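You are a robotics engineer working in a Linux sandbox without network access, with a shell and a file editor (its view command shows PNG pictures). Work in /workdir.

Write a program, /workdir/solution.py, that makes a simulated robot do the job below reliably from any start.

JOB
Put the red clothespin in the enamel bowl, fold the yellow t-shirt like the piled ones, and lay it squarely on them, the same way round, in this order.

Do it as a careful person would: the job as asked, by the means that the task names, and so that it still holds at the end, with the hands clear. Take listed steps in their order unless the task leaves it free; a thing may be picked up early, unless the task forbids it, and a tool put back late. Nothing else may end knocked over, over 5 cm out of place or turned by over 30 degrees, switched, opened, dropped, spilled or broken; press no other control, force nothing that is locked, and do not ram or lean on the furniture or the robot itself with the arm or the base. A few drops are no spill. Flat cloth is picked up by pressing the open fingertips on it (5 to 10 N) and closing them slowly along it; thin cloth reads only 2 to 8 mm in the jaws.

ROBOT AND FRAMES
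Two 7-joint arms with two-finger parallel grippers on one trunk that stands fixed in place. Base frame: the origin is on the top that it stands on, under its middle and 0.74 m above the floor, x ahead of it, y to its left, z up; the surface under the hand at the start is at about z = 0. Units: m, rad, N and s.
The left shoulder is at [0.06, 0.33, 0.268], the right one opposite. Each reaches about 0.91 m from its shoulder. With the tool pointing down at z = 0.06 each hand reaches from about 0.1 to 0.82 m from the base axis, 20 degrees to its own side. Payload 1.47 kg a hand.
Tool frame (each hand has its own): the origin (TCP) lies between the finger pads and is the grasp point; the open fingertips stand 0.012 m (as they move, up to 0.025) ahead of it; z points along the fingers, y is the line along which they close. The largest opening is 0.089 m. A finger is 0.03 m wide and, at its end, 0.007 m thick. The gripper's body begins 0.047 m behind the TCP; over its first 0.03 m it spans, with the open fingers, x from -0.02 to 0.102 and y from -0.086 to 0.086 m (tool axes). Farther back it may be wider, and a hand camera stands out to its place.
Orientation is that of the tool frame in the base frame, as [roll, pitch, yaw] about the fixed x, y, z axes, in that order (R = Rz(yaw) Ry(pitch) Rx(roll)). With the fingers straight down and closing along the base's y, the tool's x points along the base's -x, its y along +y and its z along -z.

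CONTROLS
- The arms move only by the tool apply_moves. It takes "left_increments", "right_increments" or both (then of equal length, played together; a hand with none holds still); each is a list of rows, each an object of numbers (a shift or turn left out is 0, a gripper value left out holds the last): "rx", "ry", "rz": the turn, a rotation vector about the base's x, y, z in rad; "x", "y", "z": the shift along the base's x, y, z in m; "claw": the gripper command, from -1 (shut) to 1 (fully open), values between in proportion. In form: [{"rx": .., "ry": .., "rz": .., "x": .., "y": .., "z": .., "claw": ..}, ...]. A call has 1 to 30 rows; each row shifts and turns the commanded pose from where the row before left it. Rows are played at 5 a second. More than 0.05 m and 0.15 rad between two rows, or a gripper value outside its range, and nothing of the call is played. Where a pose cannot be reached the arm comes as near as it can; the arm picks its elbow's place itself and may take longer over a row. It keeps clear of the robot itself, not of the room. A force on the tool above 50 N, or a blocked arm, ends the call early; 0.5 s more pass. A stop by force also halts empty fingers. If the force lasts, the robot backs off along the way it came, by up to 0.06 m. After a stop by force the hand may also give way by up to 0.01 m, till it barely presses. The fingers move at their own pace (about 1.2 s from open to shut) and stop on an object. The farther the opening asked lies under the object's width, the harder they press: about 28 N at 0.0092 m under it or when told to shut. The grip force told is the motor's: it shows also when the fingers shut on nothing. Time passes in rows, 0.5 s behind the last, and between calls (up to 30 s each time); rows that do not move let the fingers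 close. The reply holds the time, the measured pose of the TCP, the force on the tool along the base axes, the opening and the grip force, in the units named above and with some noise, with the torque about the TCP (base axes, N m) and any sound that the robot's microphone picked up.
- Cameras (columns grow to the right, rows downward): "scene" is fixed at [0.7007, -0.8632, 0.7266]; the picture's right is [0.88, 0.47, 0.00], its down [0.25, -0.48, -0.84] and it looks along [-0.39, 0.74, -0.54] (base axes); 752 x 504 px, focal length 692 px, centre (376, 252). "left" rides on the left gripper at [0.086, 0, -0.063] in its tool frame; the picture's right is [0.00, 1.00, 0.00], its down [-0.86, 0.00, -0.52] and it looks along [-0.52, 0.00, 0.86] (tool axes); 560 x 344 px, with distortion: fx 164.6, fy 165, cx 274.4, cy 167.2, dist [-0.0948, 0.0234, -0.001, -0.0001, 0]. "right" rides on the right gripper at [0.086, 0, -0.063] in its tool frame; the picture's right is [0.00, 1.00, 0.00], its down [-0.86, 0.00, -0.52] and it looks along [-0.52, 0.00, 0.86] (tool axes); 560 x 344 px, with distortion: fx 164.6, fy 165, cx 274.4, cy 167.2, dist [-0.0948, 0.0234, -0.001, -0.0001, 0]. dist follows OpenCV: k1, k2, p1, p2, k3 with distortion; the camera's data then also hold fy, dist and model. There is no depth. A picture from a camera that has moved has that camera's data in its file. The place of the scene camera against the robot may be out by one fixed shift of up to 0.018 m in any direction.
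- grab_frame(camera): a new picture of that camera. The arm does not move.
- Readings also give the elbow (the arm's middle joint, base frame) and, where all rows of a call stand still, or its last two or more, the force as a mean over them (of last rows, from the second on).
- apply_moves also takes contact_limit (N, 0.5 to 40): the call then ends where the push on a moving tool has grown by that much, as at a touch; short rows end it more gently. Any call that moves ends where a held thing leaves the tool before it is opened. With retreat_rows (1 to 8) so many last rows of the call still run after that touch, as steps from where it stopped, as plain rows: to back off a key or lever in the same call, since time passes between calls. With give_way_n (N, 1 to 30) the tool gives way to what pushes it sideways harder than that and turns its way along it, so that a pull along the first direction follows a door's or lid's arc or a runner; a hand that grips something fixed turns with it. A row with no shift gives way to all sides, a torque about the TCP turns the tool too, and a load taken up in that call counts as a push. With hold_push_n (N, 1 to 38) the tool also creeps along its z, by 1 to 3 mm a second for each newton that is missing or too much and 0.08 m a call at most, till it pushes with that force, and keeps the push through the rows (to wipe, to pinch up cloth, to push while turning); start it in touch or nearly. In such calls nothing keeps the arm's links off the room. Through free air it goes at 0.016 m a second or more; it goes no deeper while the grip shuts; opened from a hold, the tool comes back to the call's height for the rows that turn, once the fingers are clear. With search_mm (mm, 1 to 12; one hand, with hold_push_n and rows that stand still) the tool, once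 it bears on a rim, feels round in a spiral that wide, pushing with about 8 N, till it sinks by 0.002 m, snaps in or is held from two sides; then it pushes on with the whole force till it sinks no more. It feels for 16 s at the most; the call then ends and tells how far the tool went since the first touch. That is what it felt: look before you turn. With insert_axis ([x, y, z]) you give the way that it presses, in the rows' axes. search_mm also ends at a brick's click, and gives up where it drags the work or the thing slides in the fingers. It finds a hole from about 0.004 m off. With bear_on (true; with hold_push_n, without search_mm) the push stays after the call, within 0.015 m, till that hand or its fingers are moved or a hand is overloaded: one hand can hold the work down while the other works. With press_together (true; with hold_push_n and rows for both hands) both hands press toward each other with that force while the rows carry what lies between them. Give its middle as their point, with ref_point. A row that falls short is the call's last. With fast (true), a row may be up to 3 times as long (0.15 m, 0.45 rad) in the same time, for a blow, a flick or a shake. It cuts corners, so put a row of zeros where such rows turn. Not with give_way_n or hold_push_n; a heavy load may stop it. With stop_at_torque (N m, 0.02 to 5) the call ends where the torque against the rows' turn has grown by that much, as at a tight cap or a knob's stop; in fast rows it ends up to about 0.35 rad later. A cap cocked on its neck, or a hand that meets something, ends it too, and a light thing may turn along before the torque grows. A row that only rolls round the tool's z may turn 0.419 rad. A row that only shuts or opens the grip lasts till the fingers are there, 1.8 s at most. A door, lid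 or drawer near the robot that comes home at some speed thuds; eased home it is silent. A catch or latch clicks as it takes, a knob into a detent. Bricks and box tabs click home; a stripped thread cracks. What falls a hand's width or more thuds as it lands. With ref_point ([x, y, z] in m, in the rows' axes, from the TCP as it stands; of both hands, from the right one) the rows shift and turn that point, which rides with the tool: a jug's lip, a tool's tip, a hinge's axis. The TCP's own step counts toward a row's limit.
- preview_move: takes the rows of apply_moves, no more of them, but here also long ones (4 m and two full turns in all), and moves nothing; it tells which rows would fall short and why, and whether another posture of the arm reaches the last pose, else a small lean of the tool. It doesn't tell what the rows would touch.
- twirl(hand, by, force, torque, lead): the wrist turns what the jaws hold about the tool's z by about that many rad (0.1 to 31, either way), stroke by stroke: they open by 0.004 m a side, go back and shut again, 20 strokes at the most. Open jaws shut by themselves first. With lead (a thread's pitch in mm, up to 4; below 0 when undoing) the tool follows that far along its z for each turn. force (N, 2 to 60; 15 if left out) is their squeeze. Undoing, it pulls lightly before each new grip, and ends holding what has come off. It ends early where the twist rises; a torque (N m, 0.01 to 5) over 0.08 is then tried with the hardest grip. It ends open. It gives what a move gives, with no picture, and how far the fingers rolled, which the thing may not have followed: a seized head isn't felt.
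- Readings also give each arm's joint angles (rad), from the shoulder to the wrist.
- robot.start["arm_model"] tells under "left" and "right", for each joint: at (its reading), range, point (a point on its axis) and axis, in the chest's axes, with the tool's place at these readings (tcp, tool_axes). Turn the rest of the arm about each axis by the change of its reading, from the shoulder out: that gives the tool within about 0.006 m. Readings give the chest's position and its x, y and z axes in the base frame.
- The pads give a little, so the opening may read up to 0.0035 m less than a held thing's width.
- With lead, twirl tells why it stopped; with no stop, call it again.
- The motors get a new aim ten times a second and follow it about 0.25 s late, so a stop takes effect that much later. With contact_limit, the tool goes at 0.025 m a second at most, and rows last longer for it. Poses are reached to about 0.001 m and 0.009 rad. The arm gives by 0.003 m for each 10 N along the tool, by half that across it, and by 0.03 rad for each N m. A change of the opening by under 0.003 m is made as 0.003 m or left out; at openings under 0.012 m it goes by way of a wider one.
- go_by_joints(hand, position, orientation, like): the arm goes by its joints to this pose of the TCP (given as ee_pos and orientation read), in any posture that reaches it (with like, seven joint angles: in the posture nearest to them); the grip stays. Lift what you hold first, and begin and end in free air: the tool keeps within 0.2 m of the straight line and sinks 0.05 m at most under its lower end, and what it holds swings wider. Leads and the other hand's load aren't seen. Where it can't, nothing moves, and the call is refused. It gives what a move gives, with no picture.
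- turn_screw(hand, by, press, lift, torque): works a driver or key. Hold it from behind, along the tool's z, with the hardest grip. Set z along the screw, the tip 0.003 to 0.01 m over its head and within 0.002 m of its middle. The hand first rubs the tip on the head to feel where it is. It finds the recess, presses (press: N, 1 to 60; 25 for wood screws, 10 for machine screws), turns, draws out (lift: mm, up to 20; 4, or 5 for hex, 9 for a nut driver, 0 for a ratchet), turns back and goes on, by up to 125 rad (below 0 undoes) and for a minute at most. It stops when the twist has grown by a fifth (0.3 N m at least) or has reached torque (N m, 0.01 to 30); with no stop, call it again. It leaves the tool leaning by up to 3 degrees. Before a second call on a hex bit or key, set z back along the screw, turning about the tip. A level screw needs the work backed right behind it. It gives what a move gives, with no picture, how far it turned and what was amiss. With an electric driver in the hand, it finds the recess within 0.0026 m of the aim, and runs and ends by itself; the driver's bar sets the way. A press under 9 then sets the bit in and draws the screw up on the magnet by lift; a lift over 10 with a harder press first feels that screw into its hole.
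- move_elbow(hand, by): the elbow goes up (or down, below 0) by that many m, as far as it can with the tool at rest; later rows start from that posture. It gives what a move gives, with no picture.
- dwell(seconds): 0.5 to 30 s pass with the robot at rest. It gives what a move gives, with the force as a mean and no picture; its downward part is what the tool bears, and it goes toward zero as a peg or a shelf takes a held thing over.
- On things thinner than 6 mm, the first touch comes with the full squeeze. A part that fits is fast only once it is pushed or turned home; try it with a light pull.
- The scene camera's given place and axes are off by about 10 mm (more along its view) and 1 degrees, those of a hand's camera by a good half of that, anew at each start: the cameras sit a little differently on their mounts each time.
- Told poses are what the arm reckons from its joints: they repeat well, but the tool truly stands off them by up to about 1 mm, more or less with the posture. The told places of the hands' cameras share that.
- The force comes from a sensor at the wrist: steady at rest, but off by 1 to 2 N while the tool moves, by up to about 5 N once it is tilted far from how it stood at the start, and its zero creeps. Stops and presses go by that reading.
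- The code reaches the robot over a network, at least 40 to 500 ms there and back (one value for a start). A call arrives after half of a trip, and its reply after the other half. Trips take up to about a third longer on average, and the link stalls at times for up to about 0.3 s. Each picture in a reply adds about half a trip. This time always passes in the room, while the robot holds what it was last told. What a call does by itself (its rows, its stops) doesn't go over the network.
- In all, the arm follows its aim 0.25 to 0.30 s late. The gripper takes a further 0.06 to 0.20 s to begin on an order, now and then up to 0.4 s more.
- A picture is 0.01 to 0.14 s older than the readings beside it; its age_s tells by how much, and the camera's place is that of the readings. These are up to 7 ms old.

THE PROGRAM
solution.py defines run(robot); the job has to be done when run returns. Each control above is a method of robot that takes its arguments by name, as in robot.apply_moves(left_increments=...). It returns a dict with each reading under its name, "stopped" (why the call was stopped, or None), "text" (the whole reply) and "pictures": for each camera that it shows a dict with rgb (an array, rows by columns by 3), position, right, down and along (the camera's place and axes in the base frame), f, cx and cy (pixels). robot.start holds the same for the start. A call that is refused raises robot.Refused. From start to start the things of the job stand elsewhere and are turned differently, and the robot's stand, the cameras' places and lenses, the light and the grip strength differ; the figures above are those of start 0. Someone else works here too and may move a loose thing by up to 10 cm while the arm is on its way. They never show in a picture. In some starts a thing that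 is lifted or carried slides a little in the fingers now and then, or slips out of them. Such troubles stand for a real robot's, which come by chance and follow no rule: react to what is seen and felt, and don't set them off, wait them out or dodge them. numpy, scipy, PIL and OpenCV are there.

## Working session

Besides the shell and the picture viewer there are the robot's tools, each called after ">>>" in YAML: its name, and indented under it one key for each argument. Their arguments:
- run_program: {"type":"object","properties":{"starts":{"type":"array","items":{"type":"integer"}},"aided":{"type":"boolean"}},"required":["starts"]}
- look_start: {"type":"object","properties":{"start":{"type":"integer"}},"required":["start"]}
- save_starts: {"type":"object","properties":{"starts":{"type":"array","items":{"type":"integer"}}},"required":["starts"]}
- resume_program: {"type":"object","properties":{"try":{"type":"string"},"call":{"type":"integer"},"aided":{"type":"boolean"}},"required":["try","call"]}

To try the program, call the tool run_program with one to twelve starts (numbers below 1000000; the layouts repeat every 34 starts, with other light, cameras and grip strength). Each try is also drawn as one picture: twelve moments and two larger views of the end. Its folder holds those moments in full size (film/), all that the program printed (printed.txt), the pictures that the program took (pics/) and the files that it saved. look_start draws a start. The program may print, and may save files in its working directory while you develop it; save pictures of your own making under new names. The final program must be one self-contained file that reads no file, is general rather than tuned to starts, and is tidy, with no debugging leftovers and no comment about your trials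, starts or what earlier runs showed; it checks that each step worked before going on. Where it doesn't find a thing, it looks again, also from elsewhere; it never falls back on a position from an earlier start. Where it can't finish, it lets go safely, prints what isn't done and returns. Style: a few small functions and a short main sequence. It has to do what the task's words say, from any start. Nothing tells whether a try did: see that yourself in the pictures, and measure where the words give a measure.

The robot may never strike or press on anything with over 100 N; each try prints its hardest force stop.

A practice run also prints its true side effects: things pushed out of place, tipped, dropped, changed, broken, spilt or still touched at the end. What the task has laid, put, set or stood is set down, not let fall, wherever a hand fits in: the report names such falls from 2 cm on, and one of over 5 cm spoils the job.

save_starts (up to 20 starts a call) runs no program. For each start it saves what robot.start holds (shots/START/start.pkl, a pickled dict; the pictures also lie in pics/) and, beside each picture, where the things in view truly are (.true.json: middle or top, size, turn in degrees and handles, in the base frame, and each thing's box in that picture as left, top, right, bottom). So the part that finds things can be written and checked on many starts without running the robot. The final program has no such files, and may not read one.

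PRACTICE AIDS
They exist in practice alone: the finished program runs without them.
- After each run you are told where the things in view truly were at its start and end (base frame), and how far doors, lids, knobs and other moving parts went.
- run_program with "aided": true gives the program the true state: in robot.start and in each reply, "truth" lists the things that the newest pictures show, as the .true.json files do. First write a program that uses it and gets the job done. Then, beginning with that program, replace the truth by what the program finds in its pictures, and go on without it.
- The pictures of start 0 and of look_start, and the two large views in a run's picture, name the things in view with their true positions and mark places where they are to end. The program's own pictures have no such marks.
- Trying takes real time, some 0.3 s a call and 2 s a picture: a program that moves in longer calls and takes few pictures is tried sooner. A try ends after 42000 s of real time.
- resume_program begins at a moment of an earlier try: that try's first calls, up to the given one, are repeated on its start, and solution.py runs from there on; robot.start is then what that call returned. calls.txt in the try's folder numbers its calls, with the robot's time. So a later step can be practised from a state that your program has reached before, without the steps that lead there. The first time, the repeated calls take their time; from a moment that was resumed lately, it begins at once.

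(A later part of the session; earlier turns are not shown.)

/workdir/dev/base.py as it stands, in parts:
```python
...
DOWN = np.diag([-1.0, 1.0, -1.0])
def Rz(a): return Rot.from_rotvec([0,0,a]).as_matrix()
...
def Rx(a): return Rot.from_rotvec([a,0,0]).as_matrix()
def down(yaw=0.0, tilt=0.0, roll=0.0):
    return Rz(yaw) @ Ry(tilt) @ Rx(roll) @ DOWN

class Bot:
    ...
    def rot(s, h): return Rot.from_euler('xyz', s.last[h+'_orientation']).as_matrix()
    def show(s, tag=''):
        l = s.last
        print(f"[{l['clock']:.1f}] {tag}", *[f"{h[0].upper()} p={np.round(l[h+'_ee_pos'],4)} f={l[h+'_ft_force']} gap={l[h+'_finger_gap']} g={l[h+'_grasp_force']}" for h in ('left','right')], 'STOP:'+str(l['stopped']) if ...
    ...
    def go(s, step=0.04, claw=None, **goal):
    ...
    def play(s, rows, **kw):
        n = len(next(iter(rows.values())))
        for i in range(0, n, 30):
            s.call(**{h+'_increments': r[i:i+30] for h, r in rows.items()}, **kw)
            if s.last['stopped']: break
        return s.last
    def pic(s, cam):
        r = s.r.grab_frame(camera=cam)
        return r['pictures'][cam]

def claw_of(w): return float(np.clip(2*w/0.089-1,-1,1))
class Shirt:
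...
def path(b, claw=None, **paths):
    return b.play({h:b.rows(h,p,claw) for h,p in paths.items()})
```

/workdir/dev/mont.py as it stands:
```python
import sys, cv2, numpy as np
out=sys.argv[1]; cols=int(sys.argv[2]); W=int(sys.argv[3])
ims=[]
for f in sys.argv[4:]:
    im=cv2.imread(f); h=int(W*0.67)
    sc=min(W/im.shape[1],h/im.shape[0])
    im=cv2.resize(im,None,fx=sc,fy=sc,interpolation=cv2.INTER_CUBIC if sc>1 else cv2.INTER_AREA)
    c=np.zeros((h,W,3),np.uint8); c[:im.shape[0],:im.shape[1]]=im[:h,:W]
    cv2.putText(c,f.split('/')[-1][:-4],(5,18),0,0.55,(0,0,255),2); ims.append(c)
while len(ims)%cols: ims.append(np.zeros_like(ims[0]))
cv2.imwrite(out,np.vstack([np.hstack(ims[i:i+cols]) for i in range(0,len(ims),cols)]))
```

>>> run_program:
  starts: [9]
  aided: true

```text
start 9: the program ran to its end; ended at 27 s after 17 calls; force stops 0; side effects: none; picture: runs/005_start9/film.png
truly, at the start (base frame, m): red clothespin middle [0.289, 0.16, 0.008], turned -47.0 degrees; enamel bowl middle [0.5, 0.397, 0.025], turned -100.0 degrees; yellow t-shirt middle [0.438, -0.101, 0.002], its own corners (two of the hem, then the upper outer ends) [[0.205, -0.265, 0.002], [0.209, 0.068, 0.002], [0.556, 0.15, 0.003], [0.55, -0.355, 0.003]], the middle of its top edge [0.641, -0.104, 0.002], 100% lying open; green clothespin middle [0.488, 0.399, 0.012], turned 76.0 degrees; blue clothespin middle [0.512, 0.395, 0.012], turned -92.0 degrees
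truly, at the end (base frame, m): red clothespin middle [0.289, 0.16, 0.008], turned -47.0 degrees; enamel bowl middle [0.5, 0.397, 0.025], turned -100.0 degrees; yellow t-shirt middle [0.433, -0.094, 0.005], its own corners (two of the hem, then the upper outer ends) [[0.255, -0.247, 0.002], [0.211, 0.054, 0.002], [0.55, 0.139, 0.002], [0.462, -0.283, 0.001]], the middle of its top edge [0.637, -0.114, 0.002], 86% lying open; green clothespin middle [0.488, 0.399, 0.012], turned 76.0 degrees; blue clothespin middle [0.512, 0.395, 0.012], turned -92.0 degrees; folded blue t-shirt middle [0.291, -0.481, 0.031], turned -104.0 degrees; folded green t-shirt middle [0.299, -0.493, 0.01], turned -106.0 degrees
ation: [-3.137, 0.0, 3.128]
right_ft_force: [0.1, -0.3, 0.1]
right_torque: [0.05, 0.01, 0.0]
right_finger_gap: 0.0396
right_grasp_force: 0.1
right_joint angles: [0.562, 0.0, -0.344, 2.669, -0.01, 0.475, -2.901]
right_elbow: [0.111, -0.319, 0.561]
left joints allow a turn about the tool's z of: [1.047, -5.76]
right joints allow a turn about the tool's z of: [5.934, 0.0]
chest position: [-0.0001, 0.0001, 0.2679]
chest axes: [[1.0, 0.0, 0.0], [0.0, 1.0, 0.0], [0.0, 0.0, 1.0]]
[4.9] touch L p=[0.5096 0.1488 0.2206] f=[0.3, 0.1, -0.1] gap=0.04 g=0.2 R p=[ 0.4058 -0.2549  0.0268] f=[0.4, -0.4, 1.7] gap=0.0396 g=0.1 STOP:stopped in row 6 (right hand): the force on the tool changed by as much as was asked; the commanded pose now lies on the row's line, as far along as the tool got
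[14.3] pinch L p=[0.5096 0.1487 0.2207] f=[0.4, 0.1, -0.2] gap=0.04 g=0.1 R p=[ 0.4069 -0.2531  0.027 ] f=[0.4, 1.1, 6.3] gap=0.0059 g=3.5 
clock: 14.3
left_ee_pos: [0.5096, 0.1487, 0.2207]
left_orientation: [3.14, -0.498, 3.126]
left_ft_force: [0.4, 0.1, -0.2]
left_mean force: [0.38, 0.14, -0.17]
left_torque: [-0.03, 0.05, 0.0]
left_finger_gap: 0.04
left_grasp_force: 0.1
left_joint angles: [2.705, -0.756, -2.018, 1.407, -0.37, 1.787, -2.461]
left_elbow: [0.277, 0.379, 0.466]
right_ee_pos: [0.4069, -0.2531, 0.027]
right_orientation: [3.138, 0.005, 3.133]
right_ft_force: [0.4, 1.1, 6.3]
right_mean force: [-0.11, 1.08, 6.88]
right_torque: [0.03, -0.03, -0.01]
right_finger_gap: 0.0059
right_grasp_force: 3.5
right_joint angles: [0.552, 0.066, -0.325, 2.67, 0.058, 0.403, -2.958]
right_elbow: [0.1279, -0.308, 0.5569]
right joints allow a turn about the tool's z of: [6.283, 0.0]
chest position: [-0.0001, 0.0001, 0.2679]
chest axes: [[1.0, 0.0, 0.0001], [0.0, 1.0, -0.0001], [-0.0001, 0.0001, 1.0]]
303.2424261569977
[16.1]  L p=[0.5096 0.1487 0.2206] f=[0.5, 0.2, -0.3] gap=0.04 g=0.0 R p=[ 0.4051 -0.2548  0.0538] f=[0.2, 0.1, 0.1] gap=0.004 g=28.0 
[19.4]  L p=[0.5096 0.1487 0.2206] f=[0.3, 0.2, -0.1] gap=0.04 g=0.0 R p=[ 0.4063 -0.197   0.0823] f=[-0.3, 0.1, 0.1] gap=0.004 g=27.8 
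[22.3]  L p=[0.5096 0.1487 0.2206] f=[0.3, 0.2, -0.2] gap=0.04 g=0.2 R p=[ 0.406  -0.137   0.0401] f=[0.0, -0.3, 0.3] gap=0.004 g=27.4 
[24.7]  L p=[0.5096 0.1487 0.2206] f=[0.2, 0.1, -0.2] gap=0.04 g=0.2 R p=[ 0.406  -0.137   0.0401] f=[0.2, -0.1, 0.3] gap=0.04 g=0.1 
[26.0]  L p=[0.5096 0.1487 0.2206] f=[0.3, 0.2, -0.2] gap=0.04 g=0.1 R p=[ 0.4059 -0.1372  0.14  ] f=[0.0, 0.0, -0.2] gap=0.04 g=0.0 
573.3836832046509
```

```bash
cd /workdir; cat runs/005_start9/calls.txt; python3 dev/mont.py view/a.png 3 620 $(ls runs/005_start9/pics/*.png | tail -9)
```

```text
1 3.0 s apply_moves
2 4.9 s apply_moves
3 14.3 s apply_moves
4 14.6 s grab_frame
5 16.1 s apply_moves
6 16.3 s grab_frame
7 16.7 s grab_frame
8 19.4 s apply_moves
9 19.6 s grab_frame
10 20.0 s grab_frame
11 22.3 s apply_moves
12 22.6 s grab_frame
13 22.9 s grab_frame
14 24.7 s apply_moves
15 26.0 s apply_moves
16 26.3 s grab_frame
17 26.7 s grab_frame
```

View /workdir/view/a.png

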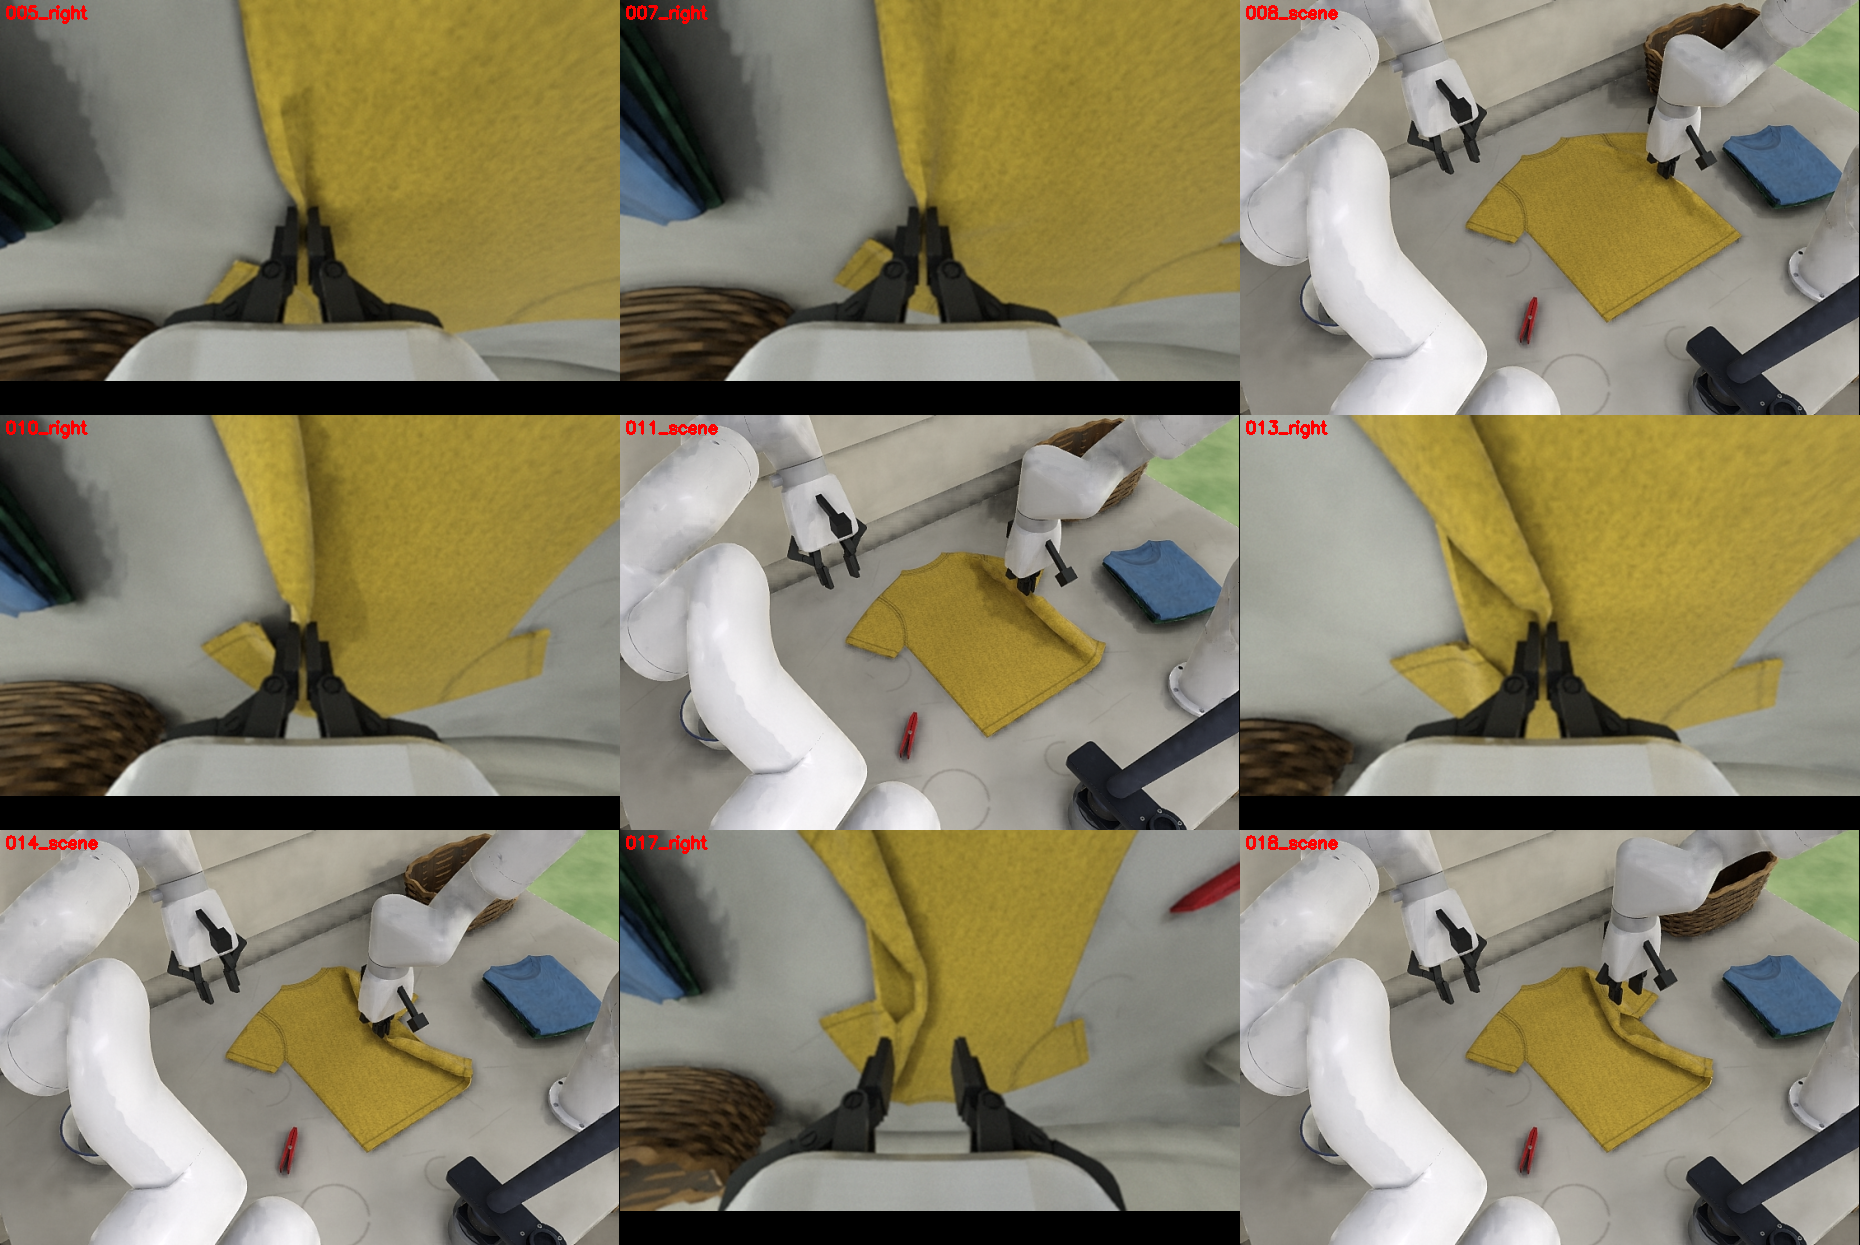

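```bash
cd /workdir; which gcc cc g++ clang tcc rustc go node as ld; python3 -m pip list 2>/dev/null | head -40; cat > dev/vis.py <<'E'
import json, cv2, numpy as np
def load(f):
    c=json.load(open(f[:-4]+'.json')); c={k:(np.array(v) if isinstance(v,list) else v) for k,v in c.items()}
    c['rgb']=cv2.imread(f)[:,:,::-1].copy(); return c
def project(c,P):
    d=P-c['position']; z=d@c['along']; x=d@c['right']/z; y=d@c['down']/z
    r2=x*x+y*y
    if c.get('dist') is not None:
        k1,k2,p1,p2,k3=c['dist']; g=1+k1*r2+k2*r2**2+k3*r2**3
        x,y=x*g+2*p1*x*y+p2*(r2+2*x*x), y*g+p1*(r2+2*y*y)+2*p2*x*y
    u=c['cx']+c['f']*x; v=c['cy']+c.get('fy',c['f'])*y
    bad=(z<0.01)
    return np.where(bad,-99,u),np.where(bad,-99,v)
def top(c,o,yaw,ur=(-0.06,0.52),vr=(-0.32,0.32),z=0.003,res=0.001,grid=True):
    U,V=np.meshgrid(np.arange(ur[1],ur[0],-res),np.arange(vr[1],vr[0],-res),indexing='ij')
    P=np.stack([o[0]+U*np.cos(yaw)-V*np.sin(yaw),o[1]+U*np.sin(yaw)+V*np.cos(yaw),0*U+z],-1)
    u,v=project(c,P)
    im=cv2.remap(c['rgb'],u.astype(np.float32),v.astype(np.float32),cv2.INTER_CUBIC)[:,:,::-1].copy()
    if grid:
        for a in np.arange(-1,1,0.05):
            for b in np.arange(-1,1,0.05):
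                p=(int(round((vr[1]-b)/res)),int(round((ur[1]-a)/res)))
                cv2.circle(im,p,2 if abs(a)<1e-6 or abs(b)<1e-6 else 1,(0,0,255),-1)
    return im
E
python3 - <<'E'
import sys; sys.path.insert(0,'dev')
from vis import *
c=load('runs/004_start19/pics/007_right.png')
a=top(c,(0.153,-0.25),0,res=0.0007)
c=load('runs/004_start19/pics/005_right.png')
b=top(c,(0.267,-0.59),np.radians(15),ur=(-0.145,0.145),vr=(-0.16,0.16),z=0.04,res=0.00035)
h=min(len(a),len(b))
cv2.imwrite('view/a.png',np.hstack([a[:h],b[:h]]))
E
```

```text
which: no gcc in (/usr/local/sbin:/usr/local/bin:/usr/sbin:/usr/bin:/sbin:/bin)
which: no cc in (/usr/local/sbin:/usr/local/bin:/usr/sbin:/usr/bin:/sbin:/bin)
which: no g++ in (/usr/local/sbin:/usr/local/bin:/usr/sbin:/usr/bin:/sbin:/bin)
which: no clang in (/usr/local/sbin:/usr/local/bin:/usr/sbin:/usr/bin:/sbin:/bin)
which: no tcc in (/usr/local/sbin:/usr/local/bin:/usr/sbin:/usr/bin:/sbin:/bin)
which: no rustc in (/usr/local/sbin:/usr/local/bin:/usr/sbin:/usr/bin:/sbin:/bin)
which: no go in (/usr/local/sbin:/usr/local/bin:/usr/sbin:/usr/bin:/sbin:/bin)
which: no node in (/usr/local/sbin:/usr/local/bin:/usr/sbin:/usr/bin:/sbin:/bin)
which: no as in (/usr/local/sbin:/usr/local/bin:/usr/sbin:/usr/bin:/sbin:/bin)
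which: no ld in (/usr/local/sbin:/usr/local/bin:/usr/sbin:/usr/bin:/sbin:/bin)
```

View /workdir/view/a.png

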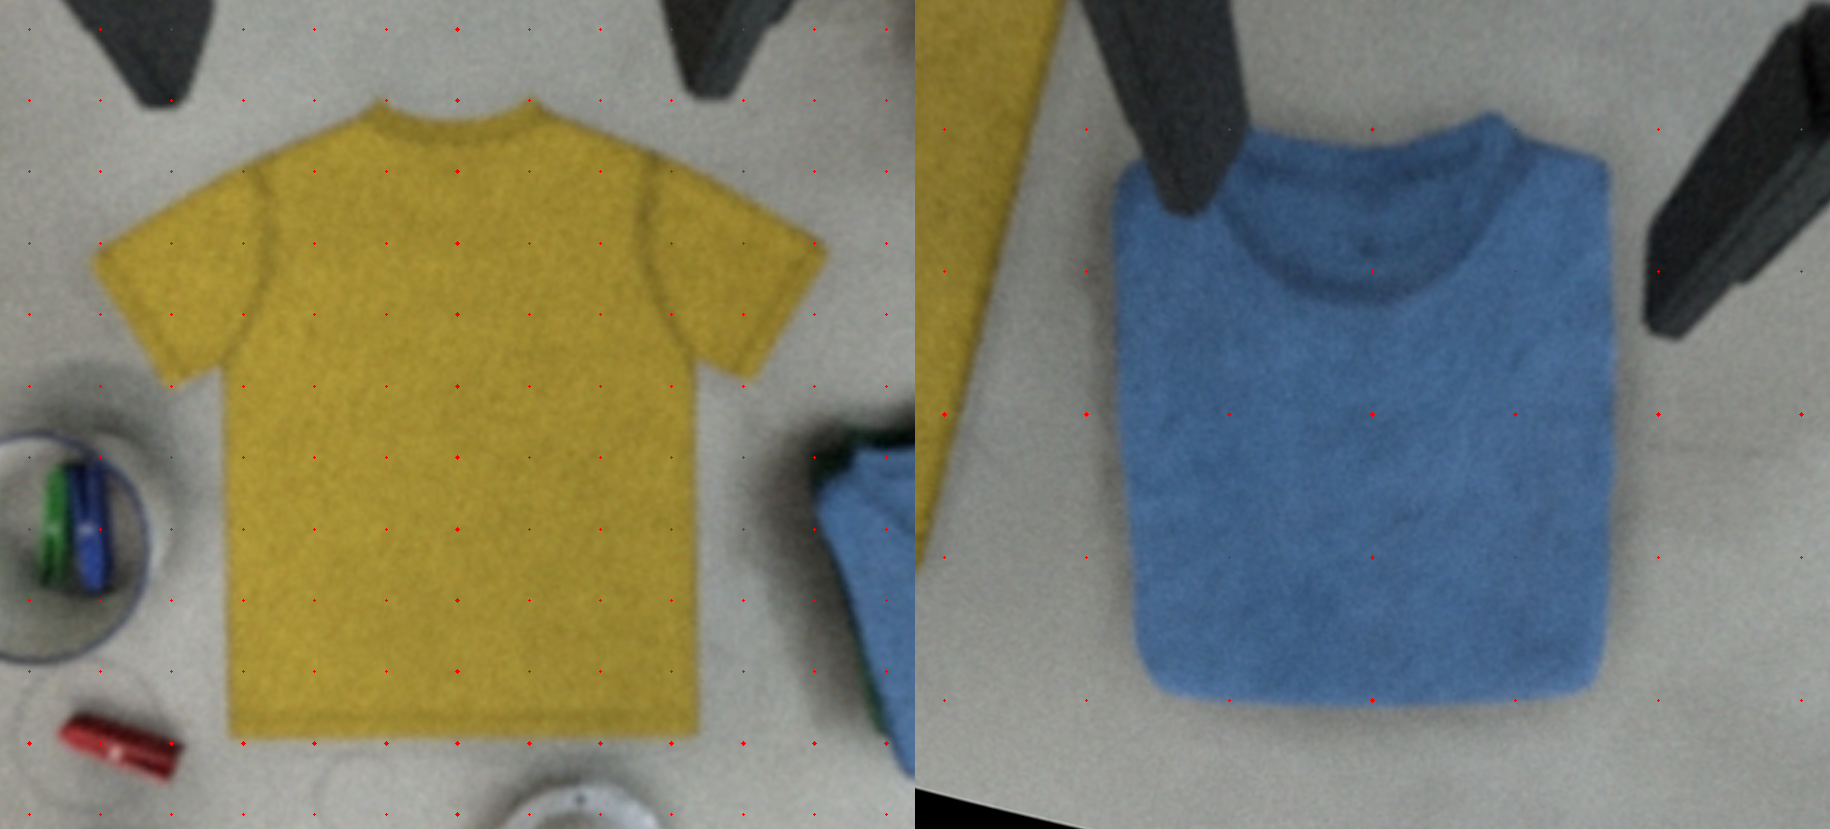

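```bash
cd /workdir; cat >> dev/base.py <<'E'

def pinch(b, hands, w, push=7, n=4):
    b.play({h:[dict(z=-0.001)]*2+[dict(x=1e-4*(-1)**i,claw=claw_of(w*(1-(i+1)/n))) for i in range(n)]+[dict(z=0.0)]*2 for h in hands}, hold_push_n=push); b.show('pinch')
def tool(S, psi=0.0, lean=0.0):
    "lean: turn about the shirt's u axis"
    return Rz(S.yaw)@Rx(lean)@Rz(psi)@DOWN
def tcp(tip,R,ahead=0.025): return np.array(tip)-ahead*R[:,2]
def arc(S,u,vg,v0,psi,l0,l1,n=10,hk=0.6,z1=0.018):
    out=[]; L=vg-v0
    for t in np.arange(1,n+1)/n:
        a=np.pi*t; R=tool(S,psi,l0+(l1-l0)*t)
        out.append((tcp(S(u,v0+L*np.cos(a),0.004+(z1-0.004)*t+abs(L)*hk*np.sin(a)),R),R))
    return out
def release(b,hands,w=0.03):
    rows={}
    for h in hands:
        d=-b.rot(h)[:,2]*0.02
        rows[h]=[dict(x=1e-4,claw=claw_of(w))]+[dict(x=1e-4)]*2+[dict(x=d[0],y=d[1],z=d[2])]*2+[dict(z=0.04)]*2
    b.play(rows); b.show('release')
E
cat > dev/e3.py <<'E'
def run(robot):
    b = Bot(robot); t0=time.time(); print('t0',t0)
    S = Shirt(robot.start['truth'])
    var={1:'A',4:'B',32:'C',9:'D'}[min({1:(0.1825,-0.1885),4:(0.1715,-0.1955),32:(0.1865,-0.1735),9:(0.207,-0.0985)}.items(),key=lambda kv:np.hypot(*(S.o[:2]-kv[1])))[0]]
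    print(var)
    w=0.03; V0=0.09
    def fold(grips,psi=0.0,l0=0.0,l1=0.8):
        hs=list(grips)
        b.go(**{h:(tcp(S(u,v,0.05),tool(S,psi*(1 if h=='left' else -1),l0)),tool(S,psi*(1 if h=='left' else -1),l0)) for h,(u,v) in grips.items()},claw=claw_of(w),step=0.049); b.show('above')
        b.go(**{h:(tcp(S(u,v,0.003+0.015*abs(np.sin(l0))),tool(S,psi*(1 if h=='left' else -1),l0)),None) for h,(u,v) in grips.items()},step=0.025); b.show('down')
        pinch(b,hs,w); print(time.time()-t0)
        b.pic(hs[0])
        A={h:arc(S,u,v,V0,psi*(1 if h=='left' else -1),l0,l1,z1=0.018 if psi==0 else 0.025) for h,(u,v) in grips.items()}
        path(b,**{h:a[:5] for h,a in A.items()}); b.show('half'); b.pic('scene'); b.pic(hs[0])
        path(b,**{h:a[5:] for h,a in A.items()}); b.show('over'); b.pic('scene'); b.pic(hs[0])
        release(b,hs); print(time.time()-t0)
        b.pic('scene')
    if var in 'AD':
        b.go(right=(S(0.33,-0.2,0.30),down(S.yaw,0.5)))
        fold({'left':(0.30,0.215) if var=='A' else (0.268,0.192)}); b.pic('right')
        fold({'left':(0.02,0.155)}); b.pic('right')
    else:
        if var=='B': fold({'left':(0.30,0.215),'right':(0.02,0.155)})
        else: fold({'left':(0.30,0.215),'right':(0.025,0.15)},psi=np.pi/2,l0=-0.4)
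        b.go(right=(S(0.33,-0.15,0.30),down(S.yaw,0.5)),left=(S(0.3,0.3,0.3),down(S.yaw,0.5)),step=0.049); b.pic('right')
    print(time.time()-t0, time.time())
E
cat dev/base.py dev/e3.py > solution.py
```

```text
(no output)
```

>>> run_program:
  starts: [1,4,32,9]
  aided: true

```text
start 1: the program ran to its end; ended at 33 s after 27 calls; force stops 0; side effects: kid tee is still touched; picture: runs/006_start1/film.png
truly, at the start (base frame, m): red clothespin middle [0.185, 0.067, 0.008], turned 64.0 degrees; enamel bowl middle [0.482, 0.233, 0.025], turned -23.0 degrees; yellow t-shirt middle [0.414, -0.188, 0.002], its own corners (two of the hem, then the upper outer ends) [[0.183, -0.355, 0.002], [0.182, -0.022, 0.002], [0.529, 0.065, 0.003], [0.529, -0.44, 0.003]], the middle of its top edge [0.617, -0.188, 0.002], 100% lying open; green clothespin middle [0.477, 0.222, 0.012], turned 153.0 degrees; blue clothespin middle [0.487, 0.244, 0.012], turned -15.0 degrees
truly, at the end (base frame, m): red clothespin middle [0.185, 0.067, 0.008], turned 64.0 degrees; enamel bowl middle [0.482, 0.233, 0.025], turned -23.0 degrees; yellow t-shirt middle [0.415, -0.198, 0.004], its own corners (two of the hem, then the upper outer ends) [[0.19, -0.349, 0.002], [0.183, -0.097, 0.011], [0.516, -0.098, 0.017], [0.533, -0.428, 0.002]], the middle of its top edge [0.617, -0.174, 0.002], 85% lying open; wicker hamper middle [0.633, -0.7, 0.06], turned -90.0 degrees; folded blue t-shirt middle [0.264, -0.63, 0.031], turned -58.0 degrees; folded green t-shirt middle [0.276, -0.634, 0.01], turned -60.0 degrees
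t0 1798461404.526816
A
[3.8] above L p=[0.4828 0.0259 0.0749] f=[0.5, -0.6, 0.5] gap=0.0299 g=0.0 R p=[ 0.5119 -0.3881  0.3001] f=[0.2, 0.0, -0.1] gap=0.0889 g=0.1 
[5.0] down L p=[0.4821 0.0274 0.0287] f=[0.2, -0.2, 0.5] gap=0.0299 g=0.2 R p=[ 0.5119 -0.3881  0.3001] f=[0.2, 0.0, 0.0] gap=0.0889 g=0.0 
[8.8] pinch L p=[0.4834 0.0264 0.0276] f=[-0.3, 0.5, 8.5] gap=0.0031 g=27.6 R p=[ 0.5119 -0.3882  0.3002] f=[0.2, 0.1, 0.0] gap=0.0889 g=0.0 
258.67749214172363
[11.2] half L p=[ 0.4807 -0.1065  0.1046] f=[-0.1, 0.0, -0.1] gap=0.0029 g=27.5 R p=[ 0.5117 -0.3887  0.3001] f=[0.2, 0.1, -0.3] gap=0.0889 g=0.1 
[13.1] over L p=[ 0.4817 -0.1371  0.1054] f=[-0.1, -0.1, -0.2] gap=0.0029 g=27.4 R p=[ 0.5126 -0.3886  0.3001] f=[0.2, 0.2, -0.3] gap=0.0889 g=0.1 
[15.8] release L p=[ 0.4822 -0.1369  0.1062] f=[-0.1, -0.4, -0.1] gap=0.0299 g=0.0 R p=[ 0.5127 -0.3886  0.3001] f=[0.2, 0.3, -0.3] gap=0.0889 g=0.2 
586.0505769252777
[19.0] above L p=[ 0.2015 -0.0332  0.0752] f=[-0.3, -0.3, -0.1] gap=0.0299 g=0.1 R p=[ 0.5128 -0.3886  0.3   ] f=[0.1, 0.3, -0.2] gap=0.0889 g=0.0 
[20.3] down L p=[ 0.2023 -0.0336  0.0276] f=[0.2, -0.4, 0.4] gap=0.0299 g=0.0 R p=[ 0.5127 -0.3887  0.3001] f=[0.3, 0.2, -0.2] gap=0.0889 g=0.1 
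[23.4] pinch L p=[ 0.2022 -0.0336  0.0245] f=[-0.5, 2.2, 6.5] gap=0.0 g=23.0 R p=[ 0.5127 -0.3887  0.3001] f=[0.2, 0.1, -0.3] gap=0.0889 g=0.1 
633.4771735668182
[25.6] half L p=[ 0.2024 -0.1081  0.0709] f=[0.1, -0.5, 0.1] gap=0.0 g=22.9 R p=[ 0.5127 -0.3886  0.3001] f=[0.1, 0.0, -0.2] gap=0.0889 g=0.0 
[29.1] over L p=[ 0.2018 -0.1799  0.0344] f=[-0.1, -0.2, -0.5] gap=0.0 g=22.7 R p=[ 0.5127 -0.3886  0.3   ] f=[0.2, 0.0, -0.2] gap=0.0889 g=0.0 
[31.9] release L p=[ 0.2025 -0.1803  0.0357] f=[-0.2, -0.3, 0.4] gap=0.0299 g=0.0 R p=[ 0.5127 -0.3887  0.3001] f=[0.1, 0.1, -0.4] gap=0.0889 g=0.1 
694.9242594242096
710.6764647960663 1798462115.2032824

start 4: the program ran to its end; ended at 20 s after 14 calls; force stops 0; side effects: none; picture: runs/006_start4/film.png
truly, at the start (base frame, m): red clothespin middle [0.335, 0.115, 0.008], turned -173.0 degrees; enamel bowl middle [0.593, 0.186, 0.025], turned -38.0 degrees; yellow t-shirt middle [0.403, -0.184, 0.002], its own corners (two of the hem, then the upper outer ends) [[0.18, -0.362, 0.002], [0.163, -0.029, 0.002], [0.505, 0.074, 0.003], [0.53, -0.43, 0.003]], the middle of its top edge [0.606, -0.173, 0.002], 100% lying open; green clothespin middle [0.586, 0.176, 0.012], turned 138.0 degrees; blue clothespin middle [0.6, 0.195, 0.012], turned -30.0 degrees
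truly, at the end (base frame, m): red clothespin middle [0.335, 0.115, 0.008], turned -173.0 degrees; enamel bowl middle [0.593, 0.186, 0.025], turned -38.0 degrees; yellow t-shirt middle [0.399, -0.194, 0.005], its own corners (two of the hem, then the upper outer ends) [[0.177, -0.348, 0.002], [0.167, -0.116, 0.015], [0.494, -0.086, 0.012], [0.526, -0.417, 0.002]], the middle of its top edge [0.601, -0.16, 0.002], 83% lying open; green clothespin middle [0.586, 0.176, 0.012], turned 138.0 degrees; blue clothespin middle [0.6, 0.195, 0.012], turned -30.0 degrees
t0 1798461406.5501652
B
[2.5] above L p=[0.4593 0.0342 0.0746] f=[-0.4, 0.0, 0.0] gap=0.0296 g=0.2 R p=[ 0.183 -0.039  0.075] f=[0.4, -0.2, 0.4] gap=0.0296 g=0.0 
[3.7] down L p=[0.4603 0.035  0.0289] f=[-0.7, 0.4, 0.4] gap=0.0296 g=0.1 R p=[ 0.1841 -0.0398  0.0277] f=[-0.3, 0.0, 1.1] gap=0.0299 g=0.2 
[7.0] pinch L p=[0.4622 0.0339 0.0273] f=[-0.7, 0.8, 6.7] gap=0.0031 g=27.5 R p=[ 0.1842 -0.0393  0.0273] f=[0.6, -0.6, 5.6] gap=0.0031 g=27.7 
250.69273018836975
[10.8] half L p=[ 0.4642 -0.0998  0.1045] f=[-0.5, 0.2, -0.3] gap=0.0029 g=27.7 R p=[ 0.1866 -0.115   0.0707] f=[0.3, 0.0, 0.0] gap=0.0031 g=27.4 
[13.0] over L p=[ 0.4684 -0.1374  0.1056] f=[-0.5, 0.1, 0.2] gap=0.0029 g=27.9 R p=[ 0.1868 -0.1152  0.0705] f=[0.2, 0.0, -0.3] gap=0.0031 g=27.6 
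[16.4] release L p=[ 0.4686 -0.1375  0.1056] f=[-0.6, 0.5, -0.4] gap=0.0299 g=0.0 R p=[ 0.188  -0.1223  0.089 ] f=[0.3, 0.0, -0.2] gap=0.0304 g=0.0 
783.5774247646332
797.5770838260651 1798462204.1272514

start 32: the program crashed; ended at 10 s after 8 calls; force stops 0; side effects: kid tee is still touched; picture: runs/006_start32/film.png
truly, at the start (base frame, m): red clothespin middle [0.277, 0.337, 0.008], turned -8.0 degrees; enamel bowl middle [0.474, 0.224, 0.025], turned -128.0 degrees; yellow t-shirt middle [0.418, -0.17, 0.002], its own corners (two of the hem, then the upper outer ends) [[0.189, -0.34, 0.002], [0.184, -0.007, 0.002], [0.529, 0.084, 0.003], [0.537, -0.42, 0.003]], the middle of its top edge [0.621, -0.167, 0.002], 100% lying open; green clothespin middle [0.465, 0.231, 0.012], turned 48.0 degrees; blue clothespin middle [0.484, 0.217, 0.012], turned -120.0 degrees
truly, at the end (base frame, m): red clothespin middle [0.277, 0.337, 0.008], turned -8.0 degrees; enamel bowl middle [0.474, 0.224, 0.025], turned -128.0 degrees; yellow t-shirt middle [0.411, -0.178, 0.011], its own corners (two of the hem, then the upper outer ends) [[0.188, -0.34, 0.002], [0.202, -0.064, 0.043], [0.487, -0.007, 0.076], [0.536, -0.411, 0.002]], the middle of its top edge [0.612, -0.155, 0.002], 87% lying open; blue clothespin middle [0.484, 0.217, 0.012], turned -120.0 degrees; green clothespin middle [0.465, 0.231, 0.012], turned 48.0 degrees
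t0 1798461407.8506198
C
[3.2] above L p=[0.4839 0.0549 0.0727] f=[0.9, -0.8, 0.0] gap=0.0297 g=0.1 R p=[ 0.2084 -0.0141  0.0734] f=[1.2, -0.4, 0.7] gap=0.03 g=0.0 
[4.2] down L p=[0.4829 0.0554 0.0314] f=[1.0, -0.4, 0.3] gap=0.0297 g=0.1 R p=[ 0.2092 -0.013   0.032 ] f=[0.9, -0.5, 0.7] gap=0.03 g=0.2 
[7.5] pinch L p=[0.4862 0.0537 0.0302] f=[2.4, -1.0, 7.9] gap=0.0028 g=27.1 R p=[ 0.2102 -0.0133  0.0298] f=[0.8, -1.0, 8.5] gap=0.0028 g=26.9 
200.75130915641785
[9.6] half L p=[ 0.4814 -0.0644  0.1066] f=[-0.5, 0.4, 0.3] gap=0.0028 g=26.6 R p=[ 0.2087 -0.0896  0.0728] f=[-0.1, 0.5, -0.4] gap=0.0028 g=26.8 
Traceback (most recent call last):
  File "solution.py", line 109, in run
    else: fold({'left':(0.30,0.215),'right':(0.025,0.15)},psi=np.pi/2,l0=-0.4)
          ~~~~^^^^^^^^^^^^^^^^^^^^^^^^^^^^^^^^^^^^^^^^^^^^^^^^^^^^^^^^^^^^^^^^
  File "solution.py", line 100, in fold
    path(b,**{h:a[5:] for h,a in A.items()}); b.show('over'); b.pic('scene'); b.pic(hs[0])
    ~~~~^^^^^^^^^^^^^^^^^^^^^^^^^^^^^^^^^^^^
  File "solution.py", line 66, in path
    return b.play({h:b.rows(h,p,claw) for h,p in paths.items()})
           ~~~~~~^^^^^^^^^^^^^^^^^^^^^^^^^^^^^^^^^^^^^^^^^^^^^^^
  File "solution.py", line 48, in play
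    s.call(**{h+'_increments': r[i:i+30] for h, r in rows.items()}, **kw)
    ~~~~~~^^^^^^^^^^^^^^^^^^^^^^^^^^^^^^^^^^^^^^^^^^^^^^^^^^^^^^^^^^^^^^^
  File "solution.py", line 23, in call
    s.last = s.r.apply_moves(**kw); return s.last
             ~~~~~~~~~~~~~~~^^^^^^
Refused: row 1 steps farther than a row can; nothing moved

start 9: the program ran to its end; ended at 34 s after 27 calls; force stops 0; side effects: none; picture: runs/006_start9/film.png
truly, at the start (base frame, m): red clothespin middle [0.289, 0.16, 0.008], turned -47.0 degrees; enamel bowl middle [0.5, 0.397, 0.025], turned -100.0 degrees; yellow t-shirt middle [0.438, -0.101, 0.002], its own corners (two of the hem, then the upper outer ends) [[0.205, -0.265, 0.002], [0.209, 0.068, 0.002], [0.556, 0.15, 0.003], [0.55, -0.355, 0.003]], the middle of its top edge [0.641, -0.104, 0.002], 100% lying open; green clothespin middle [0.488, 0.399, 0.012], turned 76.0 degrees; blue clothespin middle [0.512, 0.395, 0.012], turned -92.0 degrees
truly, at the end (base frame, m): red clothespin middle [0.289, 0.16, 0.008], turned -47.0 degrees; enamel bowl middle [0.5, 0.397, 0.025], turned -100.0 degrees; yellow t-shirt middle [0.438, -0.126, 0.005], its own corners (two of the hem, then the upper outer ends) [[0.211, -0.258, 0.002], [0.219, -0.03, 0.006], [0.485, -0.036, 0.018], [0.551, -0.344, 0.002]], the middle of its top edge [0.641, -0.092, 0.002], 75% lying open; folded blue t-shirt middle [0.291, -0.481, 0.031], turned -104.0 degrees; folded green t-shirt middle [0.299, -0.493, 0.01], turned -106.0 degrees; wicker hamper middle [0.633, -0.6, 0.06], turned -90.0 degrees
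t0 1798461405.716713
D
[4.5] above L p=[0.4778 0.0909 0.0749] f=[0.2, 0.1, 0.4] gap=0.0297 g=0.0 R p=[ 0.5347 -0.3022  0.2998] f=[0.2, -0.1, 0.3] gap=0.0889 g=0.0 
[5.7] down L p=[0.4772 0.0893 0.0282] f=[-0.3, 0.1, 0.2] gap=0.0297 g=0.1 R p=[ 0.5347 -0.3019  0.2998] f=[0.2, -0.2, 0.1] gap=0.0889 g=0.1 
[8.9] pinch L p=[0.4785 0.0889 0.0267] f=[0.0, 0.9, 7.4] gap=0.0033 g=21.0 R p=[ 0.5347 -0.302   0.2998] f=[-0.1, -0.3, 0.0] gap=0.0889 g=0.1 
235.64771819114685
[11.2] half L p=[ 0.4744 -0.0211  0.0911] f=[-0.5, -0.3, -0.4] gap=0.0033 g=20.6 R p=[ 0.5347 -0.3023  0.2997] f=[-0.3, -0.3, 0.1] gap=0.0889 g=0.0 
[13.4] over L p=[ 0.4746 -0.1064  0.0727] f=[0.0, -0.1, -0.3] gap=0.0033 g=20.7 R p=[ 0.5346 -0.3023  0.2997] f=[0.0, -0.1, 0.2] gap=0.0889 g=0.1 
[16.4] release L p=[ 0.4744 -0.1068  0.0745] f=[-0.3, -0.5, 0.0] gap=0.0299 g=0.0 R p=[ 0.5347 -0.3023  0.2997] f=[-0.3, -0.1, 0.0] gap=0.0889 g=0.1 
488.1337614059448
[20.6] above L p=[0.2288 0.0561 0.0753] f=[-0.1, 0.0, 0.1] gap=0.0299 g=0.1 R p=[ 0.5347 -0.3019  0.2997] f=[-0.2, -0.2, 0.1] gap=0.0889 g=0.1 
[22.5] down L p=[0.2287 0.0565 0.028 ] f=[-0.1, 0.2, -0.1] gap=0.0299 g=0.1 R p=[ 0.5347 -0.3022  0.2997] f=[-0.3, -0.1, 0.3] gap=0.0889 g=0.1 
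[24.2] pinch L p=[0.2298 0.0551 0.0253] f=[-0.2, 0.8, 1.0] gap=0.022 g=0.0 R p=[ 0.5347 -0.3022  0.2997] f=[-0.3, -0.1, 0.3] gap=0.0889 g=0.0 STOP:stopped in row 3 (left hand): the held thing left the tool; the commanded pose is now the measured one
520.8972399234772
[26.4] half L p=[ 0.2277 -0.0194  0.0734] f=[-0.1, -0.6, -0.1] gap=0.022 g=0.1 R p=[ 0.5347 -0.3022  0.2997] f=[-0.3, -0.1, -0.1] gap=0.0889 g=0.1 
[28.9] over L p=[ 0.2271 -0.0917  0.0357] f=[0.0, -0.7, 0.0] gap=0.022 g=0.1 R p=[ 0.5346 -0.3024  0.2997] f=[-0.3, 0.0, 0.1] gap=0.0889 g=0.1 
[33.5] release L p=[ 0.2263 -0.1192  0.1438] f=[-0.3, -0.6, -0.1] gap=0.0299 g=0.1 R p=[ 0.5346 -0.3024  0.2996] f=[-0.3, -0.2, 0.0] gap=0.0889 g=0.2 
626.8595101833344
630.7613031864166 1798462036.4780183
```

```bash
cd /workdir; python3 dev/mont.py view/a.png 4 470 $(ls runs/006_start9/pics/*.png | tail -n +4 | head -7) $(ls runs/006_start4/pics/*.png | tail -n +4) $(ls runs/006_start32/pics/*.png | tail -n +4 | head -2)
```

```text
(no output)
```

View /workdir/view/a.png

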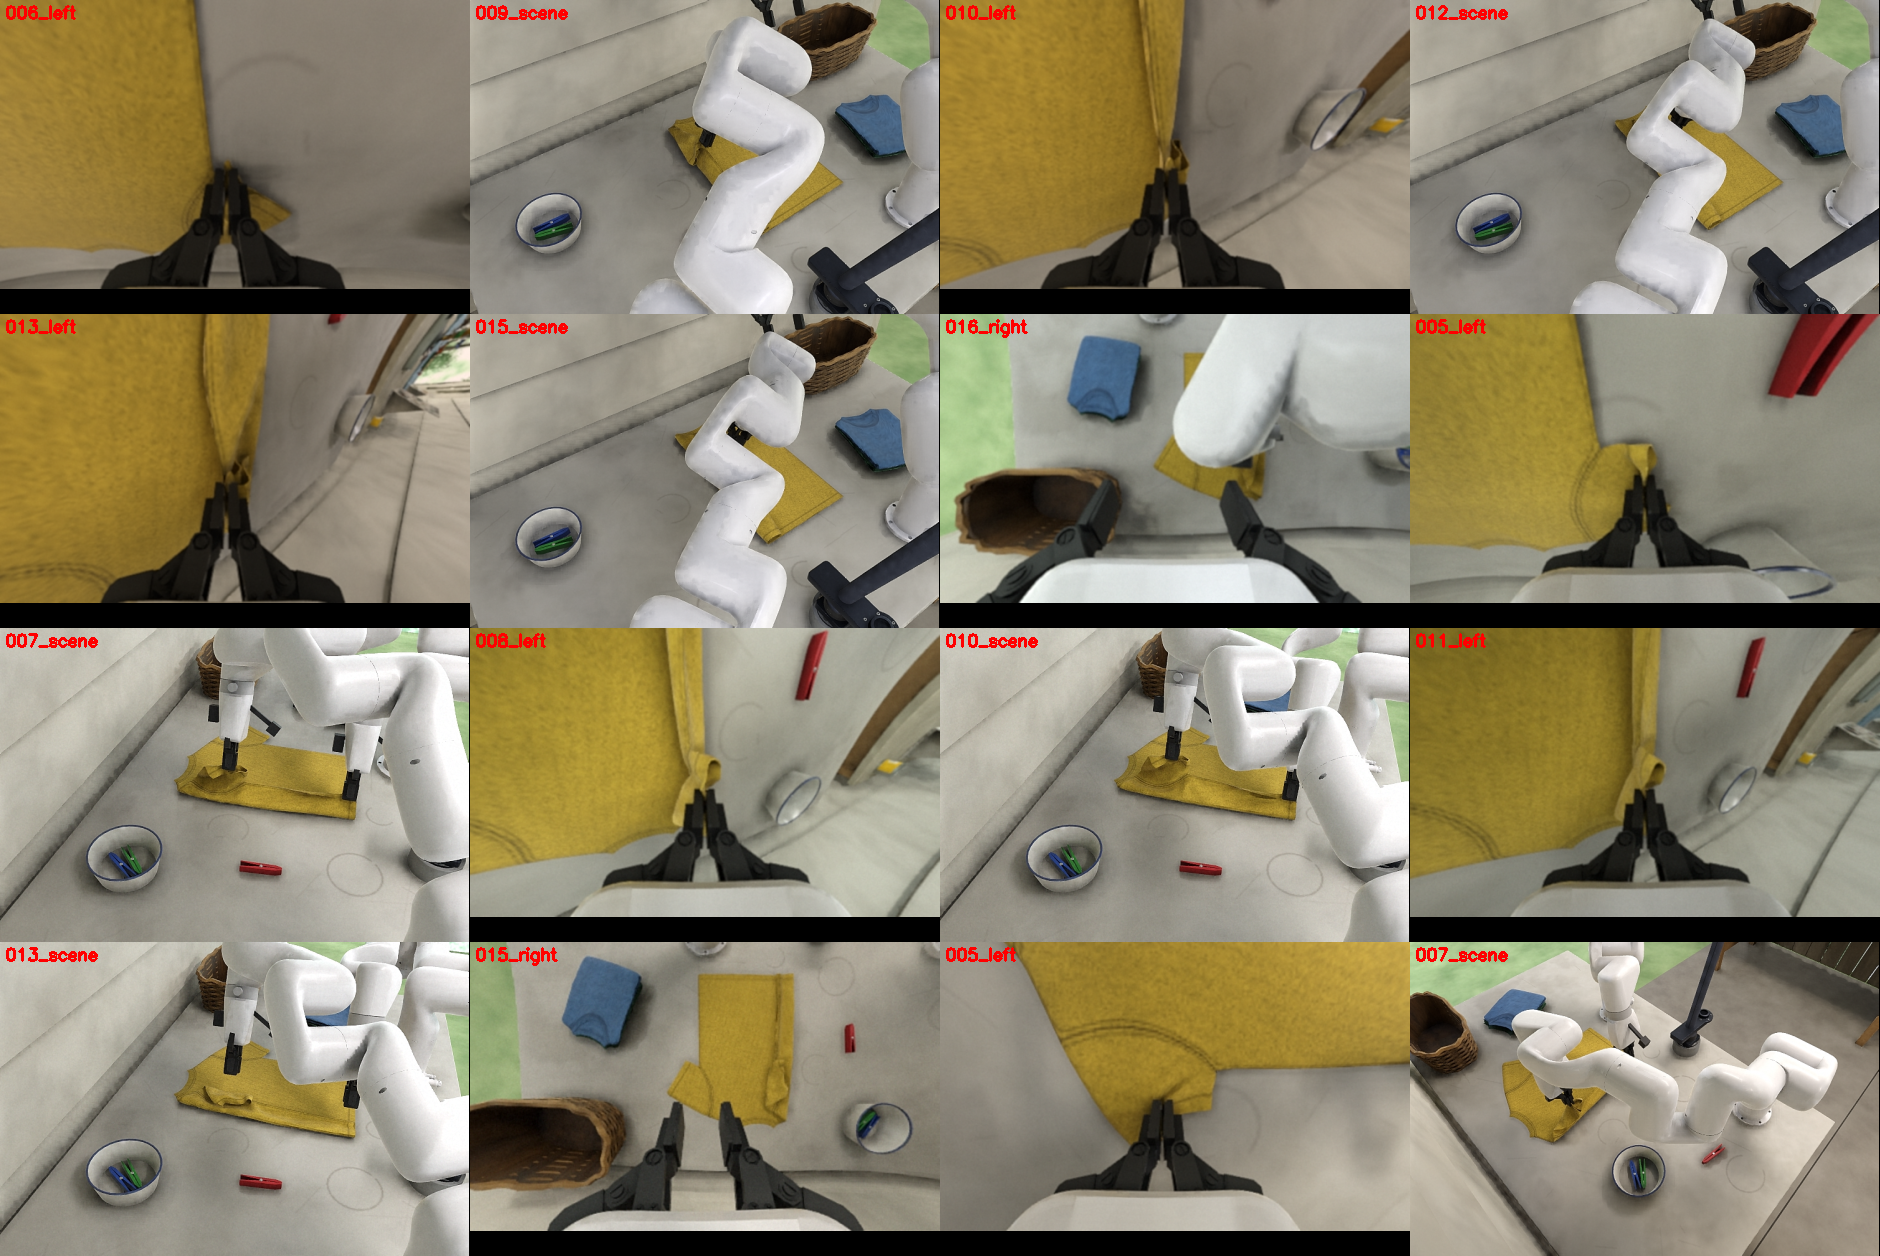

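```bash
cd /workdir; ls runs/006_start9/pics/*.png runs/006_start1/pics/*.png | tr '\n' ' '; python3 - <<'E'
import sys,glob; sys.path.insert(0,'dev')
from vis import *
ims=[]
for r,o,y in [('006_start9',(0.207,-0.0985),-0.012),('006_start1',(0.1825,-0.1885),0),('006_start4',(0.1715,-0.1955),0.051)]:
    f=sorted(glob.glob(f'runs/{r}/pics/*right.png'))[-1]
    ims.append(top(load(f),o,y))
cv2.imwrite('view/a.png',np.hstack(ims))
E
python3 dev/mont.py view/b.png 3 620 $(ls runs/006_start9/pics/*.png | tail -n 7 | head -2) $(ls runs/006_start1/pics/*.png | tail -n +4 | head -6) runs/006_start32/pics/008_left.png
```

```text
runs/006_start1/pics/000_left.png runs/006_start1/pics/000_right.png runs/006_start1/pics/000_scene.png runs/006_start1/pics/006_left.png runs/006_start1/pics/008_scene.png runs/006_start1/pics/009_left.png runs/006_start1/pics/011_scene.png runs/006_start1/pics/012_left.png runs/006_start1/pics/014_scene.png runs/006_start1/pics/015_right.png runs/006_start1/pics/020_left.png runs/006_start1/pics/022_scene.png runs/006_start1/pics/023_left.png runs/006_start1/pics/025_scene.png runs/006_start1/pics/026_left.png runs/006_start1/pics/028_scene.png runs/006_start1/pics/029_right.png runs/006_start9/pics/000_left.png runs/006_start9/pics/000_right.png runs/006_start9/pics/000_scene.png runs/006_start9/pics/006_left.png runs/006_start9/pics/009_scene.png runs/006_start9/pics/010_left.png runs/006_start9/pics/012_scene.png runs/006_start9/pics/013_left.png runs/006_start9/pics/015_scene.png runs/006_start9/pics/016_right.png runs/006_start9/pics/021_left.png runs/006_start9/pics/023_scene.png runs/006_start9/pics/024_left.png runs/006_start9/pics/026_scene.png runs/006_start9/pics/027_left.png runs/006_start9/pics/029_scene.png runs/006_start9/pics/030_right.png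 
```

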